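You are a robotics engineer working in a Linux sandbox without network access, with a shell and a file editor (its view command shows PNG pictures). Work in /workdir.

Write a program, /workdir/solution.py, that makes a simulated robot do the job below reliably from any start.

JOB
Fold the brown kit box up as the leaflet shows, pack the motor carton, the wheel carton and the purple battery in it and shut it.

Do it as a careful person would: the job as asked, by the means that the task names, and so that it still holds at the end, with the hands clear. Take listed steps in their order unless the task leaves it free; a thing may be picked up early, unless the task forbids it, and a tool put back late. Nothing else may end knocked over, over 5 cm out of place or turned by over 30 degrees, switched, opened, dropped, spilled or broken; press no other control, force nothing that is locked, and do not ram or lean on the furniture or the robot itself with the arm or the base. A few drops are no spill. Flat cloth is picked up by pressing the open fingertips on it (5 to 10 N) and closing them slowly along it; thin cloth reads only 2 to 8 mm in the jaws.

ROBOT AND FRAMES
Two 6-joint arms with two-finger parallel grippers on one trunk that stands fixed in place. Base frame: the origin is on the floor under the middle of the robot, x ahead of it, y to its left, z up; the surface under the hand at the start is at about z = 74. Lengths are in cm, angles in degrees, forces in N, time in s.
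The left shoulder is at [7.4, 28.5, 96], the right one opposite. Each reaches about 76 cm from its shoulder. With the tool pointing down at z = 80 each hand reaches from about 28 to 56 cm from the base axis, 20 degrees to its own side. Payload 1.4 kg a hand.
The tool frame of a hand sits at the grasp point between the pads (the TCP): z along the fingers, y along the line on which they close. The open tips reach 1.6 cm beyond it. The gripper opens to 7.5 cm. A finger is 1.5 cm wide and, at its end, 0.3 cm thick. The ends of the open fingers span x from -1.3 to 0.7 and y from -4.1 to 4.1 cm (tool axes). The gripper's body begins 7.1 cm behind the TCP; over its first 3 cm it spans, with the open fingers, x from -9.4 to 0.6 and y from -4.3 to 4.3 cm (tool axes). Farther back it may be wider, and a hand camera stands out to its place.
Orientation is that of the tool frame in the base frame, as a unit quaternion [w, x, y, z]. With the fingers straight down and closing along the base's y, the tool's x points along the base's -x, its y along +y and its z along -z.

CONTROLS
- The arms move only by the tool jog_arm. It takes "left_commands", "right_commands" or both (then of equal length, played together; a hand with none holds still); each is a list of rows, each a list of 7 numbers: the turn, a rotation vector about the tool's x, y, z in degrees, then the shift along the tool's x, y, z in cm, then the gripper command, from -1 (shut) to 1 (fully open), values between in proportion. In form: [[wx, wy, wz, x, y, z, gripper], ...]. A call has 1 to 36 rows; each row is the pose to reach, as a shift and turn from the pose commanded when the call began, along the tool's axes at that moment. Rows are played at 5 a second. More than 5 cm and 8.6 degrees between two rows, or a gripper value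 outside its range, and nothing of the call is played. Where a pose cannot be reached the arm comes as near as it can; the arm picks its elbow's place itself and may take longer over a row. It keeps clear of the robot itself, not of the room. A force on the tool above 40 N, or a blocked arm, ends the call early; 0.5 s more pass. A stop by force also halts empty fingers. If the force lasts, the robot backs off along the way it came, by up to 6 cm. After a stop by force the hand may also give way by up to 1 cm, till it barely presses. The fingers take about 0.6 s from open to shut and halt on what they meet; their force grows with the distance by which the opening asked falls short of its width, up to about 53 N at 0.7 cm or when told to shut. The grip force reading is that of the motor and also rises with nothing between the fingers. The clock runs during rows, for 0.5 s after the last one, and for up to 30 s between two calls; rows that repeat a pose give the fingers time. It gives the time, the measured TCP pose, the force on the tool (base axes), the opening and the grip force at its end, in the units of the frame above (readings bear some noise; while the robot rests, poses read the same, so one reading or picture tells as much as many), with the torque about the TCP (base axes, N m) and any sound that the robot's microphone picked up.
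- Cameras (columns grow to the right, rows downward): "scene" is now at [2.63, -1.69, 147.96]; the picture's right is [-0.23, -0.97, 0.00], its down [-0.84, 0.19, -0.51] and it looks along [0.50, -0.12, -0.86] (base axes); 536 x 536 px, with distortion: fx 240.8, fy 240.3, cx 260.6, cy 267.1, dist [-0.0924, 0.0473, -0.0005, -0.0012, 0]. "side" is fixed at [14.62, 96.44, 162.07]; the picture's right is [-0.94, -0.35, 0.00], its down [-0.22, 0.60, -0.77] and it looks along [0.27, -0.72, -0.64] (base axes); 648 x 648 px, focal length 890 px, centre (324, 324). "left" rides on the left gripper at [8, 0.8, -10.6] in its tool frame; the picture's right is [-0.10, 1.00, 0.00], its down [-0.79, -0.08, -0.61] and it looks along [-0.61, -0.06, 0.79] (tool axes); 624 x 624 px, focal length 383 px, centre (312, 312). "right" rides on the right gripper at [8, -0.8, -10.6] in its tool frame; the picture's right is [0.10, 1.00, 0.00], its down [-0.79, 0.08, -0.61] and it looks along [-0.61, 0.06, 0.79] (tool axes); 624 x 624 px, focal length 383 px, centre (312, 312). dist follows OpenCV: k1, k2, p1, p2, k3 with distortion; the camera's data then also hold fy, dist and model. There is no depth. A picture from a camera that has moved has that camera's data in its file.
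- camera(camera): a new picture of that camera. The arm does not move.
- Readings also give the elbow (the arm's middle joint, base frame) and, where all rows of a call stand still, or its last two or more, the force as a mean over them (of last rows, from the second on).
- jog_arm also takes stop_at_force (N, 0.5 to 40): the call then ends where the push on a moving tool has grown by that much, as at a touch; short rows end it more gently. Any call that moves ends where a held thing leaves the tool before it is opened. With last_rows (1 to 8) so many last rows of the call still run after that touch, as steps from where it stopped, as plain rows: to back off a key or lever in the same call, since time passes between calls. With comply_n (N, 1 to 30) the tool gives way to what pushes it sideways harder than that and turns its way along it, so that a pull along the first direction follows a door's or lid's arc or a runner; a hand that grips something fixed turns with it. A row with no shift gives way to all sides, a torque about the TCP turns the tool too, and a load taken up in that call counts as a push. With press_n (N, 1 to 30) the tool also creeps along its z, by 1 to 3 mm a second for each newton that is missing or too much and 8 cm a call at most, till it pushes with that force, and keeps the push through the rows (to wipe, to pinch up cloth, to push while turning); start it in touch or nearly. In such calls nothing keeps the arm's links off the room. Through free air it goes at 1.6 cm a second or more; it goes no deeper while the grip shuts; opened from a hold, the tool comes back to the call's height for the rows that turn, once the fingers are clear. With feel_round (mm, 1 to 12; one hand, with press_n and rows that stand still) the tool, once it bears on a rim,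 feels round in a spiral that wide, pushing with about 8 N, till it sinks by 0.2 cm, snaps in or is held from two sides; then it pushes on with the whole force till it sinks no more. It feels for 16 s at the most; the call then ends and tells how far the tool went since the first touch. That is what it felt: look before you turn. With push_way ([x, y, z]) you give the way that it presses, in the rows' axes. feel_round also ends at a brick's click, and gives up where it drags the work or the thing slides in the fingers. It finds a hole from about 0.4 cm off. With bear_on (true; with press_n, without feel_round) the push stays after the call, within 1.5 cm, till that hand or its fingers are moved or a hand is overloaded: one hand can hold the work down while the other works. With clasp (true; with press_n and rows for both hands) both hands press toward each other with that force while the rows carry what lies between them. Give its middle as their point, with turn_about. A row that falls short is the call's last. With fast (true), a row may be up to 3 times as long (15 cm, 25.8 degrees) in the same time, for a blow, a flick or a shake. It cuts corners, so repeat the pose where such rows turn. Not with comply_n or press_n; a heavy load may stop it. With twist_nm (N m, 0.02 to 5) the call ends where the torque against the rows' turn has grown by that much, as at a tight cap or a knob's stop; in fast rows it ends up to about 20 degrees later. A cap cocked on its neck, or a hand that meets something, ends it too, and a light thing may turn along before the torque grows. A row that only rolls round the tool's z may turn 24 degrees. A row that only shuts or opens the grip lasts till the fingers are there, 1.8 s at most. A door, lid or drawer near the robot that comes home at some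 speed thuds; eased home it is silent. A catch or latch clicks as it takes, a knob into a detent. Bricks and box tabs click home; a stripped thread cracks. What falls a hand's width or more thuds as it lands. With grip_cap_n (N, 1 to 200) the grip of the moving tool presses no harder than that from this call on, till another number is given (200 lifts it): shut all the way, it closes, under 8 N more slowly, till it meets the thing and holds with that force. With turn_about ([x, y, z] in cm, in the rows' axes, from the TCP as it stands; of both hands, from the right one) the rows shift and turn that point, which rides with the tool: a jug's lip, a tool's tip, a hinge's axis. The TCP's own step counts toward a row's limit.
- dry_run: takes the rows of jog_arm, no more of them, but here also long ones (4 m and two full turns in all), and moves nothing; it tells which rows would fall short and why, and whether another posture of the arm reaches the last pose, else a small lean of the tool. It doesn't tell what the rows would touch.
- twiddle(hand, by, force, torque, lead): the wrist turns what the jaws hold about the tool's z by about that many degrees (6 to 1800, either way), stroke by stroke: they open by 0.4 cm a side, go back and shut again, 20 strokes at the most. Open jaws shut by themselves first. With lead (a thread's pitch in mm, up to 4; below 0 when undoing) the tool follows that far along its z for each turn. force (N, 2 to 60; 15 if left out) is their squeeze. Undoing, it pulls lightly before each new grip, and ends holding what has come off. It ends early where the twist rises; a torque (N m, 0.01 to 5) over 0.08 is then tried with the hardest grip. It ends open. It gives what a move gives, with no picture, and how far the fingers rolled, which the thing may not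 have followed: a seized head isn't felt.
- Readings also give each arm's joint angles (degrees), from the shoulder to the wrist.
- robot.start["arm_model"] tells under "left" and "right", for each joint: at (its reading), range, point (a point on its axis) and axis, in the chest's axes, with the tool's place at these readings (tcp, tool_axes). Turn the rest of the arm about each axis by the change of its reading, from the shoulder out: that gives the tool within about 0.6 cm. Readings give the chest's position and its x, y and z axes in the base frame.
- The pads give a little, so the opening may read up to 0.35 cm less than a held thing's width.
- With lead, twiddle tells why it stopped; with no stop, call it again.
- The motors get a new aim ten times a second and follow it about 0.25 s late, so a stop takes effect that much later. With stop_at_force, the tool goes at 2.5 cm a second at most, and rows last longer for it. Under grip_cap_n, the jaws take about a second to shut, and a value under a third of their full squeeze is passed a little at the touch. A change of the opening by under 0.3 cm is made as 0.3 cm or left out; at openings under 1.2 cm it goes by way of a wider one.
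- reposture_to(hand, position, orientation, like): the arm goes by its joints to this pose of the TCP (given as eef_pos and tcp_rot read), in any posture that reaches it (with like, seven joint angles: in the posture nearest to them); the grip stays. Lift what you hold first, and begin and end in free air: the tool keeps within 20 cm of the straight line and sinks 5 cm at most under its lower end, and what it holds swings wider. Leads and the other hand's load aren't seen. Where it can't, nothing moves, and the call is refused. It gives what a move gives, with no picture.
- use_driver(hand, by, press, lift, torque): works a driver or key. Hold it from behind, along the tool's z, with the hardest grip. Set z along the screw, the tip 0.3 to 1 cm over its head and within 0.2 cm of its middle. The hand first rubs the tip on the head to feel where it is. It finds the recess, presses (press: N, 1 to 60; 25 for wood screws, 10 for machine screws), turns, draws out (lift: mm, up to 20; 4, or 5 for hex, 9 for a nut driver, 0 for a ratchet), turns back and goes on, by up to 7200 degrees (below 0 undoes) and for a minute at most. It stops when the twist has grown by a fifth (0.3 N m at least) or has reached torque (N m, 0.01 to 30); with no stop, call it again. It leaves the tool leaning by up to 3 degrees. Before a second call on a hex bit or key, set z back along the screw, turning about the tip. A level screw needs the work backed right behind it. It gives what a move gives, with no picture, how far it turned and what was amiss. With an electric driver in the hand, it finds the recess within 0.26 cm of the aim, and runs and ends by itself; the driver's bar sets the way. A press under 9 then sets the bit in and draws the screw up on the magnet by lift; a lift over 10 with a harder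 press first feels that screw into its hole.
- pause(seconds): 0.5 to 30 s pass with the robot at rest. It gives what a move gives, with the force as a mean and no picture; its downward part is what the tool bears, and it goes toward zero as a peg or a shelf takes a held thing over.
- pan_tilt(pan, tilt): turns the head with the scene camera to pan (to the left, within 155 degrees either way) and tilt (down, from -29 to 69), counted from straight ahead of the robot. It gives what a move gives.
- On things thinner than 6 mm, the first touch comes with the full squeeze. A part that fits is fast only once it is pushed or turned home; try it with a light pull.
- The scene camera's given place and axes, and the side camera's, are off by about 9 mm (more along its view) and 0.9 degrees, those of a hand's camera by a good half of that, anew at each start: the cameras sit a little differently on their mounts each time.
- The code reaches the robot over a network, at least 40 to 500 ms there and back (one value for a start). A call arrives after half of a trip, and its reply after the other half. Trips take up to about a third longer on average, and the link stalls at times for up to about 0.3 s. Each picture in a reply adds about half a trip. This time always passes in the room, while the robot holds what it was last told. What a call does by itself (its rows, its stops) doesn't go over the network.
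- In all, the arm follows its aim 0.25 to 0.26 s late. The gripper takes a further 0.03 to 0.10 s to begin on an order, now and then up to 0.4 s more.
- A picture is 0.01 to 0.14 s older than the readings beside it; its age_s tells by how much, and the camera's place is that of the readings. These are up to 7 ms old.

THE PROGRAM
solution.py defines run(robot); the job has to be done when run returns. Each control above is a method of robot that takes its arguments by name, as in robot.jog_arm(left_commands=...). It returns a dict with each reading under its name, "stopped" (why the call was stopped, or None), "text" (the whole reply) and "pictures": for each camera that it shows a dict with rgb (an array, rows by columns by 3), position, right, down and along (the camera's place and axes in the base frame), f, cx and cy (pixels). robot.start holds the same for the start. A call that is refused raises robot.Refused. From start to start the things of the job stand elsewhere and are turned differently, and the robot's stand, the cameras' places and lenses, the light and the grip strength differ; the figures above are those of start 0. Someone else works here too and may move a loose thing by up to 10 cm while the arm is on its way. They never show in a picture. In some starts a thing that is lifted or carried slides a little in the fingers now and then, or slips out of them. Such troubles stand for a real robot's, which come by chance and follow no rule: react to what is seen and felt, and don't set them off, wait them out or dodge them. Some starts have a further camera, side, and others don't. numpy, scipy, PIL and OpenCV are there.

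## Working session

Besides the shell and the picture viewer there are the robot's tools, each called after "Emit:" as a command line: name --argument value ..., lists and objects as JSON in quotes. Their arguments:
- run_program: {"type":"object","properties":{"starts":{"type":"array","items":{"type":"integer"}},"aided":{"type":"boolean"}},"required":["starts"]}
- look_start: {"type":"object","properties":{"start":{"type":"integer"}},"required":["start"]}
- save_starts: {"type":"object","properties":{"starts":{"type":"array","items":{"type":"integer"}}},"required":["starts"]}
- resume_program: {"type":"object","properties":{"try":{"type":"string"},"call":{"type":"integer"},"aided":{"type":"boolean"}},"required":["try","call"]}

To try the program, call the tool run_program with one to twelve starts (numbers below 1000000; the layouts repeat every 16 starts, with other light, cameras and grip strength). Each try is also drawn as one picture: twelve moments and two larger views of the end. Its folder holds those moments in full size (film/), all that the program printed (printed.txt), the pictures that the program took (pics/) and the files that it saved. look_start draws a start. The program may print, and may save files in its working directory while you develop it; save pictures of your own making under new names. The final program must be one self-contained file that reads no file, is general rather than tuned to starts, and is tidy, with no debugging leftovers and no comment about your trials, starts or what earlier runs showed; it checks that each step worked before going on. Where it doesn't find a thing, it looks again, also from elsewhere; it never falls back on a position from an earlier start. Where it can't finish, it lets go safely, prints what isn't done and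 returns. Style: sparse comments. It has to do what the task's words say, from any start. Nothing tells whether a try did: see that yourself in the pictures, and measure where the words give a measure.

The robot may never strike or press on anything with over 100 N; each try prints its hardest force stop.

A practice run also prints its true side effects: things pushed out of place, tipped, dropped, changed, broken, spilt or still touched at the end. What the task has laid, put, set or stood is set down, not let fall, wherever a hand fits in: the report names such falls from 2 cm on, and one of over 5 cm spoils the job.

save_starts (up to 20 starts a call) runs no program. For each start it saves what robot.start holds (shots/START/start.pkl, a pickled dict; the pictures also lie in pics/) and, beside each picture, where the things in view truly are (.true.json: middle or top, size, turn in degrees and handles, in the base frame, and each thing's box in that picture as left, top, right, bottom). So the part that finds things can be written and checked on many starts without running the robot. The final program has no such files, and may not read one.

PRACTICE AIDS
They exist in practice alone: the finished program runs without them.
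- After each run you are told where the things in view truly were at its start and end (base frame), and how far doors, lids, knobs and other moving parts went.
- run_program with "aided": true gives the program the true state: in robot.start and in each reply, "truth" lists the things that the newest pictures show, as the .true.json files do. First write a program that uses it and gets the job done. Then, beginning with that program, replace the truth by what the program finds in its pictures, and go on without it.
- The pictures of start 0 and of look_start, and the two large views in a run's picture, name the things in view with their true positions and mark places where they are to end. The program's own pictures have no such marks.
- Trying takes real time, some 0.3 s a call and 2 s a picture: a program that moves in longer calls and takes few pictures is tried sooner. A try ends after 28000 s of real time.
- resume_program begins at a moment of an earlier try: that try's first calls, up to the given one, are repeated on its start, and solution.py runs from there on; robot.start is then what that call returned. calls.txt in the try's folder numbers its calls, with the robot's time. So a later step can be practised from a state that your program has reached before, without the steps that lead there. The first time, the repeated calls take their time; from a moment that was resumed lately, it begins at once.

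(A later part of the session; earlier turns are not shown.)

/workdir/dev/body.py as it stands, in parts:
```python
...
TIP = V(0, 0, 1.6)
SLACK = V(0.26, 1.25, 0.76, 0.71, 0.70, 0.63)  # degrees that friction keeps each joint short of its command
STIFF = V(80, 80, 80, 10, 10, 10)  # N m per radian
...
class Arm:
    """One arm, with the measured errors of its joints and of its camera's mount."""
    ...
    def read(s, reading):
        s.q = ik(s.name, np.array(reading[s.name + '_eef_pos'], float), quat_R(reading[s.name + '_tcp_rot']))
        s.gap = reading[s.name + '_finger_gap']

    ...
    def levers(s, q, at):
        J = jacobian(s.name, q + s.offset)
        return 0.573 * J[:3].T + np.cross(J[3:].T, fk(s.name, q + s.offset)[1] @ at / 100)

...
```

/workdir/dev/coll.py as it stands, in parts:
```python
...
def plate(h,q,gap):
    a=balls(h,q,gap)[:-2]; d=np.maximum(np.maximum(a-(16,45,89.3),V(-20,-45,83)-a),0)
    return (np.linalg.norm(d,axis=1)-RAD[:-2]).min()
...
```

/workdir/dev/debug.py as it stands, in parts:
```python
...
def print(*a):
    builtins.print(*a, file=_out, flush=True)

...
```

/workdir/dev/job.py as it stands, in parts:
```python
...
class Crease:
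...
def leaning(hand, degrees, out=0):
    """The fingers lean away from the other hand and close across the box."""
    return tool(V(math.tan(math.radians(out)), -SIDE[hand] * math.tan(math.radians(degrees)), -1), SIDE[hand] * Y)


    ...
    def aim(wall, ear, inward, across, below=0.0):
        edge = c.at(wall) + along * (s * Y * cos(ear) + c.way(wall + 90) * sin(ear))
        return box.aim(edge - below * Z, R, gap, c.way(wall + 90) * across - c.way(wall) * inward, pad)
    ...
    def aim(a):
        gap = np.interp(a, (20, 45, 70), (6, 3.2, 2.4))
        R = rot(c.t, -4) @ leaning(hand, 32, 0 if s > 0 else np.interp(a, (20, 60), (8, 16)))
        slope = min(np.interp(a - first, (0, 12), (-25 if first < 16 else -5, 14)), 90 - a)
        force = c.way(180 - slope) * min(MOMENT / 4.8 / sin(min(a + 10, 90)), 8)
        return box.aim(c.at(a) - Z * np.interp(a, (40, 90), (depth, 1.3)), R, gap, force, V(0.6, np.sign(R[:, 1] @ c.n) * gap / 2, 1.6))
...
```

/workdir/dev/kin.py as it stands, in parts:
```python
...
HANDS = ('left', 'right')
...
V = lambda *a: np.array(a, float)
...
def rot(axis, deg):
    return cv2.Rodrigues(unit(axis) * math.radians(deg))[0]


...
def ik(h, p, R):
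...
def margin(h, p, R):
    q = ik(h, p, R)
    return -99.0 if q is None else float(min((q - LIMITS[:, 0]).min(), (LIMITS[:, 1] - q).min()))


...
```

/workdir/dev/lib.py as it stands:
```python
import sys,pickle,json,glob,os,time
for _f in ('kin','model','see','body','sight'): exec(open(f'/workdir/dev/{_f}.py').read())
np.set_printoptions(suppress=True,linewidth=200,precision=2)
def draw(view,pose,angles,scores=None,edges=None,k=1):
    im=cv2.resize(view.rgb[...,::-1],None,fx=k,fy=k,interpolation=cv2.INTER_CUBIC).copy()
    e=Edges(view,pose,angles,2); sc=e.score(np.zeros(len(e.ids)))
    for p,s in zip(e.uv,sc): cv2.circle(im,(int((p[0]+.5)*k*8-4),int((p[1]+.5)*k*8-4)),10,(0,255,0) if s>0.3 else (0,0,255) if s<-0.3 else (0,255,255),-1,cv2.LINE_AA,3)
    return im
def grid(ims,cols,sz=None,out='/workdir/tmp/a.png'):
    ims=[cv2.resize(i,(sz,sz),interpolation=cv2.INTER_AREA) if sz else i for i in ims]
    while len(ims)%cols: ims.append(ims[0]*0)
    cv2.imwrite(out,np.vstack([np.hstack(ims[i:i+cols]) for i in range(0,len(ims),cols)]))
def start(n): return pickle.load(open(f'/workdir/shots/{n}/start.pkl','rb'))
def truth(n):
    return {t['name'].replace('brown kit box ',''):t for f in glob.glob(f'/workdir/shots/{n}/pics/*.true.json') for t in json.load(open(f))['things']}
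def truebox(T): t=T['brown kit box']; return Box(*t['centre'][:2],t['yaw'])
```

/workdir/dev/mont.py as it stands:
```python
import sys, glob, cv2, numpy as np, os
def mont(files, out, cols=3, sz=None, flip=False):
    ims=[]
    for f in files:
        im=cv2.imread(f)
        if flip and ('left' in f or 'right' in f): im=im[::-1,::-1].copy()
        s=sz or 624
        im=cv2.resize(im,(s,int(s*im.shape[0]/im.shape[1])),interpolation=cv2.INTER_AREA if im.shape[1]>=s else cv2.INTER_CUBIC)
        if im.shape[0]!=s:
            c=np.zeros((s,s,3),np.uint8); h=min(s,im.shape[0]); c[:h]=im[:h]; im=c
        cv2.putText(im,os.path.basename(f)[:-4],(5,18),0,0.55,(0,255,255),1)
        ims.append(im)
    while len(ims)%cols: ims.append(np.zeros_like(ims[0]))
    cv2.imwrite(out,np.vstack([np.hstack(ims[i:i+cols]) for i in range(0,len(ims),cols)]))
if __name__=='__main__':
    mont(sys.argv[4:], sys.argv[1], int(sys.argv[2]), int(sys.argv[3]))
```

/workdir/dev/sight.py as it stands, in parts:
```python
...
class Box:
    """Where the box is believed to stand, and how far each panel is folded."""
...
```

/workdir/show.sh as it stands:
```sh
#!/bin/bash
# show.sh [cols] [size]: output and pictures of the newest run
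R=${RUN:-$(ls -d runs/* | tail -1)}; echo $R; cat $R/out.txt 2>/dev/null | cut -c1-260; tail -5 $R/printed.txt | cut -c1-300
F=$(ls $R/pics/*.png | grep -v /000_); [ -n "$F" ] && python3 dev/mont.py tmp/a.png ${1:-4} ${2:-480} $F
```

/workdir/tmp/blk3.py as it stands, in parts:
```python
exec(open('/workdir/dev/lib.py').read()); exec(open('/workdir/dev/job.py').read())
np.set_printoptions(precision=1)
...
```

Emit:
resume_program --try "049_start11" --call 34 --aided true

```text
start 11: the program ran to its end; ended at 222 s after 45 calls; force stops 0; side effects: none; picture: runs/069_start11/film.png
truly, at the start (base frame, cm): brown kit box middle [38.7, 5.2, 74.1], turned 9.0 degrees; motor carton middle [48.6, -21.8, 75.9], turned -85.0 degrees; brown kit box inside top [38.7, 5.4, 74.3], turned 9.0 degrees; wheel carton middle [41.2, -22.2, 75.6], turned -85.0 degrees; purple battery middle [33.7, -22.6, 75.2], turned -90.0 degrees; blue parts tray middle [41.2, -22.2, 74.6], turned -87.0 degrees; brown kit box inner wall middle [41.3, -11.1, 74.1], turned to 0.0 degrees (shut 90.0, open 0.0); brown kit box left side middle [27.3, 3.4, 74.1], turned to 0.0 degrees (shut 90.0, open 0.0); brown kit box left front ear middle [29.0, -7.7, 74.1], turned to -0.0 degrees (shut 90.0, open 0.0); brown kit box wall top middle [40.9, -8.4, 74.1], turned to -0.0 degrees (shut 90.0, open 0.0); brown kit box front wall middle [40.4, -5.7, 74.1], turned to -0.0 degrees (shut 90.0, open 0.0); brown kit box left back ear middle [25.6, 14.3, 74.1], turned to 0.0 degrees (shut 90.0, open 0.0); brown kit box back wall middle [37.0, 16.2, 74.1], turned to -0.0 degrees (shut 90.0, open 0.0); brown kit box right front ear middle [51.9, -4.1, 74.1], turned to -0.0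 degrees (shut 90.0, open 0.0); brown kit box left lid wing middle [24.9, 25.3, 74.1], turned to 0.0 degrees (shut 90.0, open 0.0); brown kit box right side middle [50.1, 7.0, 74.1], turned to 0.0 degrees (shut 90.0, open 0.0)
truly, at the end (base frame, cm): brown kit box middle [40.5, 9.8, 74.2], turned 5.0 degrees; motor carton middle [48.6, -21.8, 75.9], turned -85.0 degrees; brown kit box inside top [40.5, 10.0, 74.3], turned 5.0 degrees; wheel carton middle [41.2, -22.2, 75.6], turned -85.0 degrees; purple battery middle [33.7, -22.6, 75.2], turned -90.0 degrees; brown kit box inner wall middle [42.0, -6.6, 74.3], turned to 0.0 degrees (shut 90.0, open 0.0); brown kit box wall top middle [41.7, -3.9, 74.2], turned to 0.9 degrees (shut 90.0, open 0.0); brown kit box left front ear middle [30.2, -2.3, 75.3], turned to 14.1 degrees (shut 90.0, open 0.0); brown kit box front wall middle [41.5, -1.2, 74.2], turned to 0.5 degrees (shut 90.0, open 0.0); brown kit box lid middle [38.7, 31.4, 74.1], turned to 0.0 degrees (shut 90.0, open 0.0); brown kit box left lid wing middle [28.1, 30.8, 74.2], turned to 1.4 degrees (shut 90.0, open 0.0); brown kit box back wall middle [39.6, 20.9, 74.2], turned to -0.0 degrees (shut 90.0, open 0.0); brown kit box left back ear middle [28.1, 19.8, 74.6], turned to -0.0 degrees (shut 90.0, open 0.0); brown kit box right front ear middle [51.6, -0.5, 76.4], turned to -1.2 degrees (shut 90.0, open 0.0); brown kit box right back ear middle [49.0, 21.6, 76.6], turned to 12.7 degrees (shut 90.0, open 0.0); brown kit box lid flap middle [37.8, 41.4, 74.2], turned to 0.4 degrees (shut 90.0, open 0.0)
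truly, parts that move: brown kit box inner wall turns from 90 (shut) to 0 (open) degrees: 0 at the start, 0 to 0 on the way, 0 at the end; brown kit box left side turns from 90 (shut) to 0 (open) degrees: 0 at the start, 0 to 23.6 on the way, 10.3 at the end; brown kit box left front ear turns from 90 (shut) to 0 (open) degrees: -0 at the start, -0 to 18.3 on the way, 14.1 at the end; brown kit box wall top turns from 90 (shut) to 0 (open) degrees: -0 at the start, -0 to 0.9 on the way, 0.9 at the end; brown kit box front wall turns from 90 (shut) to 0 (open) degrees: -0 at the start, -0 to 2.1 on the way, 0.5 at the end; brown kit box left back ear turns from 90 (shut) to 0 (open) degrees: 0 at the start, 0 to 0 on the way, -0 at the end; brown kit box back wall turns from 90 (shut) to 0 (open) degrees: -0 at the start, -12.3 to 0.1 on the way, -0 at the end; brown kit box right front ear turns from 90 (shut) to 0 (open) degrees: -0 at the start, -1.3 to 0.1 on the way, -1.2 at the end
```

```bash
cd /workdir; ./show.sh 4 400
```

```text
runs/069_start11
[36 107s] landed: box 0.0 0.0 0.2 y0 t0 |  | r -14.9,-11.6,0.1 e -0.6,-0.4,0.1 F 1,-0,0 g 5.0/0
[37 112s] ear: box 0.0 0.1 0.2 y0 t0 | LFE 12 LS 1 | r -13.2,-10.3,4.0 e 0.1,-0.1,0.1 F 0,0,0 g 5.0/0
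[38 114s] again: box 0.0 0.1 0.2 y0 t0 | LFE 5 LS 1 | r -15.1,-11.5,0.1 e -0.8,-0.3,0.1 F 1,-0,-1 g 5.0/1
[39 120s] start: box 0.0 0.1 0.2 y0 t0 | LFE 18 LS 6 | r -13.0,-10.7,4.0 e -0.2,-0.3,-0.4 F 0,-0,2 g 5.0/0
[42 123s] look: box 0.0 0.1 0.2 y0 t0 | LFE 18 LS 6
[44 128s] landed: box 0.0 0.0 0.1 y0 t0 | LS 6 LFE 18 | l 14.1,11.7,-0.2 e -0.2,0.5,-0.2 F -0,-1,-3 g 5.0/0
[45 133s] ear: box 0.0 0.0 0.1 y0 t0 | RBE 15 LS 6 LFE 18 | l 12.6,10.7,3.6 e -0.7,0.5,-0.4 F 0,-1,0 g 5.0/0
[46 135s] again: box 0.0 0.0 0.1 y0 t0 | RBE 15 LS 6 LFE 18 | l 13.8,11.4,-0.2 e -0.5,0.2,-0.2 F 1,-0,-2 g 5.0/0
[47 141s] start: box 0.0 0.0 0.1 y0 t0 | RBE 36 LS 6 RS 19 LFE 18 | l 12.2,10.3,4.3 e -0.5,-0.1,0.0 F 1,1,3 g 5.0/0
[50 144s] look: box 0.0 0.0 0.1 y-1 t0 | RBE 36 LS 6 RS 19 LFE 18
[53 155s] sweep: box 0.0 0.1 0.1 y1 t0 | RS 71 LS 6 RBE 36 LFE 18 | l 10.6,2.4,3.8 e 0.9,-0.1,0.2 F -1,1,2 g 2.4/0
[56 159s] look: box -0.3 0.1 0.2 y0 t0 | RS 46 LS 6 RBE 36 LFE 18
[59 170s] sweep: box 0.5 -0.2 0.1 y2 t0 | LS 24 RS 45 LFE 18 RBE 36 | r -13.0,-3.6,1.6 e -3.3,-1.1,-2.1 F 4,-0,2 g 2.5/2
[62 173s] look: box 0.6 -0.2 0.1 y2 t0 | RS 45 LS 11 RBE 36 LFE 18
[66 184s] pinched: box 0.0 0.0 0.1 y0 t0 | LFE 18 LS 11 RS 45 | r -9.8,-8.4,1.6 e -0.6,-0.5,-0.8 F 0,-1,2 g 0.0/38
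[67 191s] over: box 0.3 0.4 0.2 y0 t0 | LFE 14 LS 11 RS 45 | r -7.3,-8.5,0.2 e 0.1,-0.6,-1.4 F 1,0,-3 g 0.0/38
[69 196s] look: box 0.0 0.1 0.1 y0 t0 | LFE 14 LS 10 RS 45
[73 206s] pinched: box -1.2 -0.0 0.1 y0 t0 | RBE 36 RS 67 LFE 14 | l 9.3,7.9,3.1 e 0.2,0.0,0.6 F 0,-1,-6 g 0.8/7
[74 213s] over: box 0.3 -0.1 0.6 y-1 t3 | RBE 34 RS 110 BW -12 LID 10 RFE -1 LS 10 FW 2 WT 1 LFE 14 | l 8.5,7.6,4.3 e 1.2,-0.3,2.8 F 5,-2,-13 g 1.2/53
[76 219s] look: box 1.1 -0.6 0.2 y1 t0 | RBE 13 RS 68 RFE -1 LFE 14 WT 1
```

```bash
cd /workdir; cat > tmp/h2.py <<'E'
exec(open('/workdir/dev/lib.py').read()); exec(open('/workdir/dev/job.py').read())
sys.path.insert(0,'/workdir/dev'); import coll
box=Box(38.5,12,0)
A={h:Arm(h,start(11)) for h in HANDS}
def rep(tag,h,u,v,R,n):
    a=box.aim((u,v,1.5),R,5,at=V(.6,np.sign(R[:,1]@n)*2.5,1.6)); q=ik(h,a.tcp,a.R)
    if q is None or margin(h,a.tcp,a.R)<4: return
    L=A[h].levers(q,a.at); C=100*L.T@np.diag(1/STIFF)@L; K=np.linalg.inv(C)
    fr=abs(np.linalg.inv(L.T@np.diag(1/STIFF)@L)@L.T@np.diag(np.radians(SLACK))).sum(1)
    s=-n[0]
    print(tag,h,v,'Kxx %.1f Kxz %.1f Kzz %.1f | Cxx %.2f Cxz %.2f Czz %.2f'%(K[0,0],K[0,2]*s,K[2,2],C[0,0],C[0,2]*s,C[2,2]),'friction',fr.round(1),'plate %.1f'%coll.plate(h,q,5),'margin %.0f'%margin(h,a.tcp,a.R))
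rep('far','left',13.7,11,rot(-Y,-8)@leaning('left',32),X)
rep('far','left',13.7,2.5,rot(-Y,-4)@leaning('left',32),X)
for h,v in (('right',-11),('right',11),('left',11),('left',-11)):
    for lean in (32,15,0,-15):
        for ramp in (8,):
            rep(f'near lean {lean} ramp {ramp}',h,-13.7,v,rot(Y,-ramp)@leaning(h,lean),-X)
E
python3 tmp/h2.py
```

```text
far left 11 Kxx 1.3 Kxz 0.8 Kzz 3.6 | Cxx 0.90 Cxz -0.20 Czz 0.34 friction [1.1 1.5 4.3] plate 30.2 margin 28
far left 2.5 Kxx 1.5 Kxz 1.2 Kzz 3.8 | Cxx 0.91 Cxz -0.29 Czz 0.39 friction [1.5 1.6 4.5] plate 29.1 margin 42
near lean 32 ramp 8 right -11 Kxx 1.8 Kxz -1.7 Kzz 11.1 | Cxx 0.70 Cxz 0.20 Czz 0.29 friction [1.9 3.7 7.2] plate 5.2 margin 42
near lean 15 ramp 8 right -11 Kxx 1.8 Kxz -1.0 Kzz 7.3 | Cxx 0.65 Cxz 0.13 Czz 0.21 friction [1.5 1.7 5.9] plate 5.2 margin 60
near lean 0 ramp 8 right -11 Kxx 1.8 Kxz -0.6 Kzz 5.2 | Cxx 0.60 Cxz 0.07 Czz 0.20 friction [1.3 1.5 5.1] plate 5.3 margin 51
near lean -15 ramp 8 right -11 Kxx 1.9 Kxz -0.3 Kzz 3.9 | Cxx 0.55 Cxz 0.03 Czz 0.28 friction [1.2 2.4 4.5] plate 5.5 margin 29
near lean 32 ramp 8 right 11 Kxx 1.4 Kxz -0.6 Kzz 3.7 | Cxx 0.78 Cxz 0.15 Czz 0.58 friction [1.3 2.5 4.3] plate 5.2 margin 61
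near lean 32 ramp 8 left 11 Kxx 1.6 Kxz -4.0 Kzz 25.1 | Cxx 1.01 Cxz 0.17 Czz 0.10 friction [ 1.7  3.8 11.4] plate 5.2 margin 18
near lean 15 ramp 8 left 11 Kxx 1.8 Kxz -4.0 Kzz 23.3 | Cxx 0.96 Cxz 0.18 Czz 0.08 friction [ 1.8  1.4 10.8] plate 5.2 margin 20
near lean 0 ramp 8 left 11 Kxx 2.0 Kxz -2.9 Kzz 17.0 | Cxx 0.82 Cxz 0.10 Czz 0.08 friction [1.8 2.5 9.3] plate 5.3 margin 27
near lean -15 ramp 8 left 11 Kxx 2.2 Kxz -1.9 Kzz 11.2 | Cxx 0.66 Cxz 0.02 Czz 0.14 friction [1.7 3.6 7.4] plate 5.5 margin 37
near lean 32 ramp 8 left -11 Kxx 1.8 Kxz -1.9 Kzz 12.4 | Cxx 0.71 Cxz 0.21 Czz 0.27 friction [1.9 3.8 7.6] plate 5.2 margin 39
near lean 15 ramp 8 left -11 Kxx 1.8 Kxz -1.2 Kzz 8.1 | Cxx 0.65 Cxz 0.14 Czz 0.19 friction [1.6 1.8 6.2] plate 5.2 margin 55
near lean 0 ramp 8 left -11 Kxx 1.9 Kxz -0.7 Kzz 5.7 | Cxx 0.59 Cxz 0.07 Czz 0.19 friction [1.4 1.6 5.4] plate 5.3 margin 53
near lean -15 ramp 8 left -11 Kxx 1.9 Kxz -0.4 Kzz 4.2 | Cxx 0.55 Cxz 0.03 Czz 0.26 friction [1.2 2.5 4.6] plate 5.5 margin 33
```

```bash
cd /workdir && ls dev && wc -l dev/*.py | tail -60 && cat dev/job.py
```

```text
an1.py
an2.py
base.py
base0.py
body.py
calls.py
coll.py
debug.py
e1.py
e10.py
e11.py
e12.py
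e13.py
e14.py
e15.py
e16.py
e17.py
e18.py
e19.py
e2.py
e20.py
e21.py
e22.py
e23.py
e24.py
e25.py
e26.py
e27.py
e28.py
e29.py
e3.py
e30.py
e31.py
e32.py
e33.py
e34.py
e35.py
e36.py
e37.py
e4.py
e5.py
e6.py
e7.py
e8.py
e9.py
geo.py
job.py
kin.py
kin_test.py
lib.py
mock.py
model.py
mont.py
see.py
sight.py
    17 dev/an1.py
    23 dev/an2.py
   154 dev/base.py
    61 dev/base0.py
   206 dev/body.py
    12 dev/calls.py
    17 dev/coll.py
   120 dev/debug.py
    25 dev/e1.py
    25 dev/e10.py
    29 dev/e11.py
    17 dev/e12.py
     2 dev/e13.py
    34 dev/e14.py
    38 dev/e15.py
    34 dev/e16.py
    13 dev/e17.py
    40 dev/e18.py
    49 dev/e19.py
    23 dev/e2.py
    51 dev/e20.py
    52 dev/e21.py
    52 dev/e22.py
    41 dev/e23.py
    46 dev/e24.py
    48 dev/e25.py
    59 dev/e26.py
    64 dev/e27.py
    59 dev/e28.py
    51 dev/e29.py
    18 dev/e3.py
    26 dev/e30.py
    62 dev/e31.py
    19 dev/e32.py
     6 dev/e33.py
     6 dev/e34.py
    24 dev/e35.py
    10 dev/e36.py
    17 dev/e37.py
    34 dev/e4.py
    33 dev/e5.py
    33 dev/e6.py
    26 dev/e7.py
    28 dev/e8.py
    34 dev/e9.py
    21 dev/geo.py
   140 dev/job.py
   101 dev/kin.py
    18 dev/kin_test.py
    16 dev/lib.py
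    55 dev/mock.py
    82 dev/model.py
    16 dev/mont.py
   166 dev/see.py
   134 dev/sight.py
  2587 total


OTHER = {'left': 'right', 'right': 'left'}
WORKER = {'left': 'right', 'right': 'left'}  # the hand that folds each side wall
EAR = {'left': 'left front ear', 'right': 'right back ear'}  # and the ear on that hand's side
MOMENT = 22.0  # N cm at which a long crease yields
sin, cos = lambda a: math.sin(math.radians(a)), lambda a: math.cos(math.radians(a))


class Crease:
    """A crease in the box's frame at a place along it, with the way out along the flat panel and the way it folds."""
    def __init__(s, box, name, along, length):
        parent, hinge, _ = PANELS[name]
        R, t = frames(box.angles)[parent]
        n = V(*hinge[2:], 0)
        s.o = R @ (V(hinge[0], hinge[1], CARD / 2) + abs(np.cross(n, Z)) * along) + t
        s.n, s.up, s.length, s.name = R @ n, R @ Z, length, name
        s.t = np.cross(s.n, s.up)

    def way(s, angle):
        return s.n * cos(angle) + s.up * sin(angle)

    def at(s, angle, radius=None):
        """A point on the outer face of the panel, folded that far."""
        return s.o + s.way(angle) * (radius or s.length) - s.way(angle + 90) * CARD / 2


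def leaning(hand, degrees, out=0):
    """The fingers lean away from the other hand and close across the box."""
    return tool(V(math.tan(math.radians(out)), -SIDE[hand] * math.tan(math.radians(degrees)), -1), SIDE[hand] * Y)


def home(body, box, *hands):
    """Takes the hands up to where their cameras overlook the box."""
    body.swing(**{h: box.aim((-4, 17 * SIDE[h] + 2, 20), tool(V(0.1, 0, -1), V(-0.4, SIDE[h], 0)), OPEN) for h in hands or HANDS})


def drag(body, box, goal):
    stages = [Box(*(box.place + (goal - box.place) * t)) for t in np.linspace(0, 1, 5)]
    paths = {}
    for h, v in (('left', 18), ('right', -8)):
        points = [b.at(0, v, CARD) for b in stages]
        pull = 7 * (0.5 * unit(points[-1] - points[0]) - Z)
        a, b = (Aim(p, tool(V(0.1, -0.25 * SIDE[h], -1), -X)) for p in (points[0], points[-1]))
        paths[h] = [a.shifted(3 * Z), a, a.but(F=-7 * Z), *(a.but(p=p, F=pull) for p in points), b.but(F=pull), b.but(F=-7 * Z), b, b.shifted(4 * Z)]
    body.swing(**{h: p[0] for h, p in paths.items()})
    body.go(**{h: p[1:] for h, p in paths.items()}, step=1)
    box.move(*goal)


def holder(box, hand, u, v, lean=40, turn=0, gap=4.0):
    """The aim that sets a hand on the card and presses it down lightly."""
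    return box.aim((u, v, CARD), rot(Z, turn) @ leaning(hand, lean), gap, -9 * Z, V(0.6, 0, 1.6))


def push(body, hand, aims, hold, press=18, **options):
    """One hand goes through the aims while the other holds the card down against it; both end with a light load."""
    held = [hold.but(F=-press * Z - a.F * (0.6, 0.6, 0)) for a in aims[:-1]]
    body.go(**{hand: aims, OTHER[hand]: held + [hold]}, **options)


def land(body, hand, aims, hold):
    """Brings one hand down through the aims and sets the other on the card."""
    body.swing(**{hand: aims[0].eased(5 * Z), OTHER[hand]: hold.eased(5 * Z)})
    body.go(**{hand: aims, OTHER[hand]: [hold.eased(), hold]}, step=1.2)


def leave(body, rise=6):
    body.go(**{h: [a.aim.eased(), a.aim.eased(rise * Z)] for h, a in body.arm.items()}, step=1.5)


def start_side(body, box, side, along=2.9):
    """Starts a side wall's crease by pushing on the edge of an ear: bent up, the ear is a lever."""
    hand = WORKER[side]
    s, gap = SIDE[hand], 5.0
    c = Crease(box, side + ' side', 8.3 * s, 4.55)
    R = rot(c.t, -8) @ leaning(hand, 32)
    pad = V(0.6, np.sign(R[:, 1] @ c.n) * gap / 2, 1.6)

    def aim(wall, ear, inward, across, below=0.0):
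        edge = c.at(wall) + along * (s * Y * cos(ear) + c.way(wall + 90) * sin(ear))
        return box.aim(edge - below * Z, R, gap, c.way(wall + 90) * across - c.way(wall) * inward, pad)
    hold = holder(box, OTHER[hand], -6.5 * s, (7.3 + along) * s, 35, -40)
    out = box.R @ c.n
    beside = aim(0, 0, 0, -2).shifted(0.6 * out)
    engage = [aim(0, 0, 4, -4)] + [aim(0, 0, 8, -5)] * 3 + [aim(0, 0, 8, -1)]
    land(body, hand, [beside.eased(Z), beside], hold)
    state(body, box, 'landed', hand)  #DEV
    if box.angles[EAR[side]] < 12:
        push(body, hand, engage + [aim(3, 7, 7, 1), aim(8, 24, 6, 2), aim(10, 50, 5, 2), aim(10, 50, 0, 0).shifted(Z)], hold, step=0.7)
        state(body, box, 'ear', hand)  #DEV
        body.go(**{hand: [aim(10, 50, 0, 0).shifted(2 * out + Z), beside.eased(Z + 0.3 * out), beside]}, step=1.2)
        state(body, box, 'again', hand)  #DEV
    sweep = [aim(wall, ear, 9.5, 2.2, 0.5) for wall, ear in ((6, 20), (12, 32), (20, 42), (30, 45), (45, 45), (45, 45))]
    push(body, hand, engage + sweep + [aim(35, 45, 0, 0).shifted(out)], hold, step=0.6)
    state(body, box, 'start', hand)  #DEV
    body.go(**{hand: aim(25, 45, 0, 0).shifted(2.5 * out)})
    leave(body)


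def raise_side(body, box, side):
    """Sweeps a started side wall upright with a pad against its edge."""
    hand, name = WORKER[side], side + ' side'
    s = SIDE[hand]
    c = Crease(box, name, 2.5 * s, 4.8)
    first = box.angles[name]
    depth = min(c.at(first)[2], 1.3)

    def aim(a):
        gap = np.interp(a, (20, 45, 70), (6, 3.2, 2.4))
        R = rot(c.t, -4) @ leaning(hand, 32, 0 if s > 0 else np.interp(a, (20, 60), (8, 16)))
        slope = min(np.interp(a - first, (0, 12), (-25 if first < 16 else -5, 14)), 90 - a)
        force = c.way(180 - slope) * min(MOMENT / 4.8 / sin(min(a + 10, 90)), 8)
        return box.aim(c.at(a) - Z * np.interp(a, (40, 90), (depth, 1.3)), R, gap, force, V(0.6, np.sign(R[:, 1] @ c.n) * gap / 2, 1.6))
    hold = holder(box, OTHER[hand], -5 * s, -1.5 * s, 38, -25 if s > 0 else -5)
    beside = aim(first).eased(0.7 * box.R @ c.n)
    land(body, hand, [beside.shifted(Z), beside], hold)
    push(body, hand, [aim(a) for a in np.r_[first, first, np.arange(first, 45, 4), 50:101:10, 100, 100]] + [aim(85).eased()], hold, step=0.7)
    state(body, box, 'sweep', hand)  #DEV
    body.go(**{hand: aim(55).eased()})
    leave(body)


def overfold_side(body, box, side, top=142):
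    """Takes the wall across the crease of its bent ear, which keeps the ear flat, and folds it well past upright."""
    hand, name = WORKER[side], side + ' side'
    c = Crease(box, name, 7.9 * SIDE[hand], 4.8)
    R = leaning(hand, 22 if hand == 'left' else 38)

    def aim(a, gap=0.0, press=0, aside=0.0):
        return box.aim(c.o + c.way(a) * 2.3 + c.n * aside, rot(c.t, a - 90) @ R, gap, -press * Z, V(0.6, 0, 1.6))
    out = 4.8 * cos(box.angles[name])
    around = aim(90, min(abs(out) + 3, OPEN), aside=out / 2 - 0.2)
    body.swing(**{hand: around.shifted(6 * Z)})
    body.go(**{hand: around}, step=1)
    body.go(**{hand: aim(90, press=2)}, rows=8, hold=3)
    state(body, box, 'pinched', hand)  #DEV
    body.go(**{hand: [aim(a, press=6) for a in np.linspace(95, top, 6)]}, hold=15)
    state(body, box, 'over', hand)  #DEV
    body.go(**{hand: [aim(a, press=3) for a in (120, 100, 80)] + [aim(80), aim(80, 3.0), aim(80, 3.0).shifted(box.R @ c.way(80) * 6)]}, rows=2)
```

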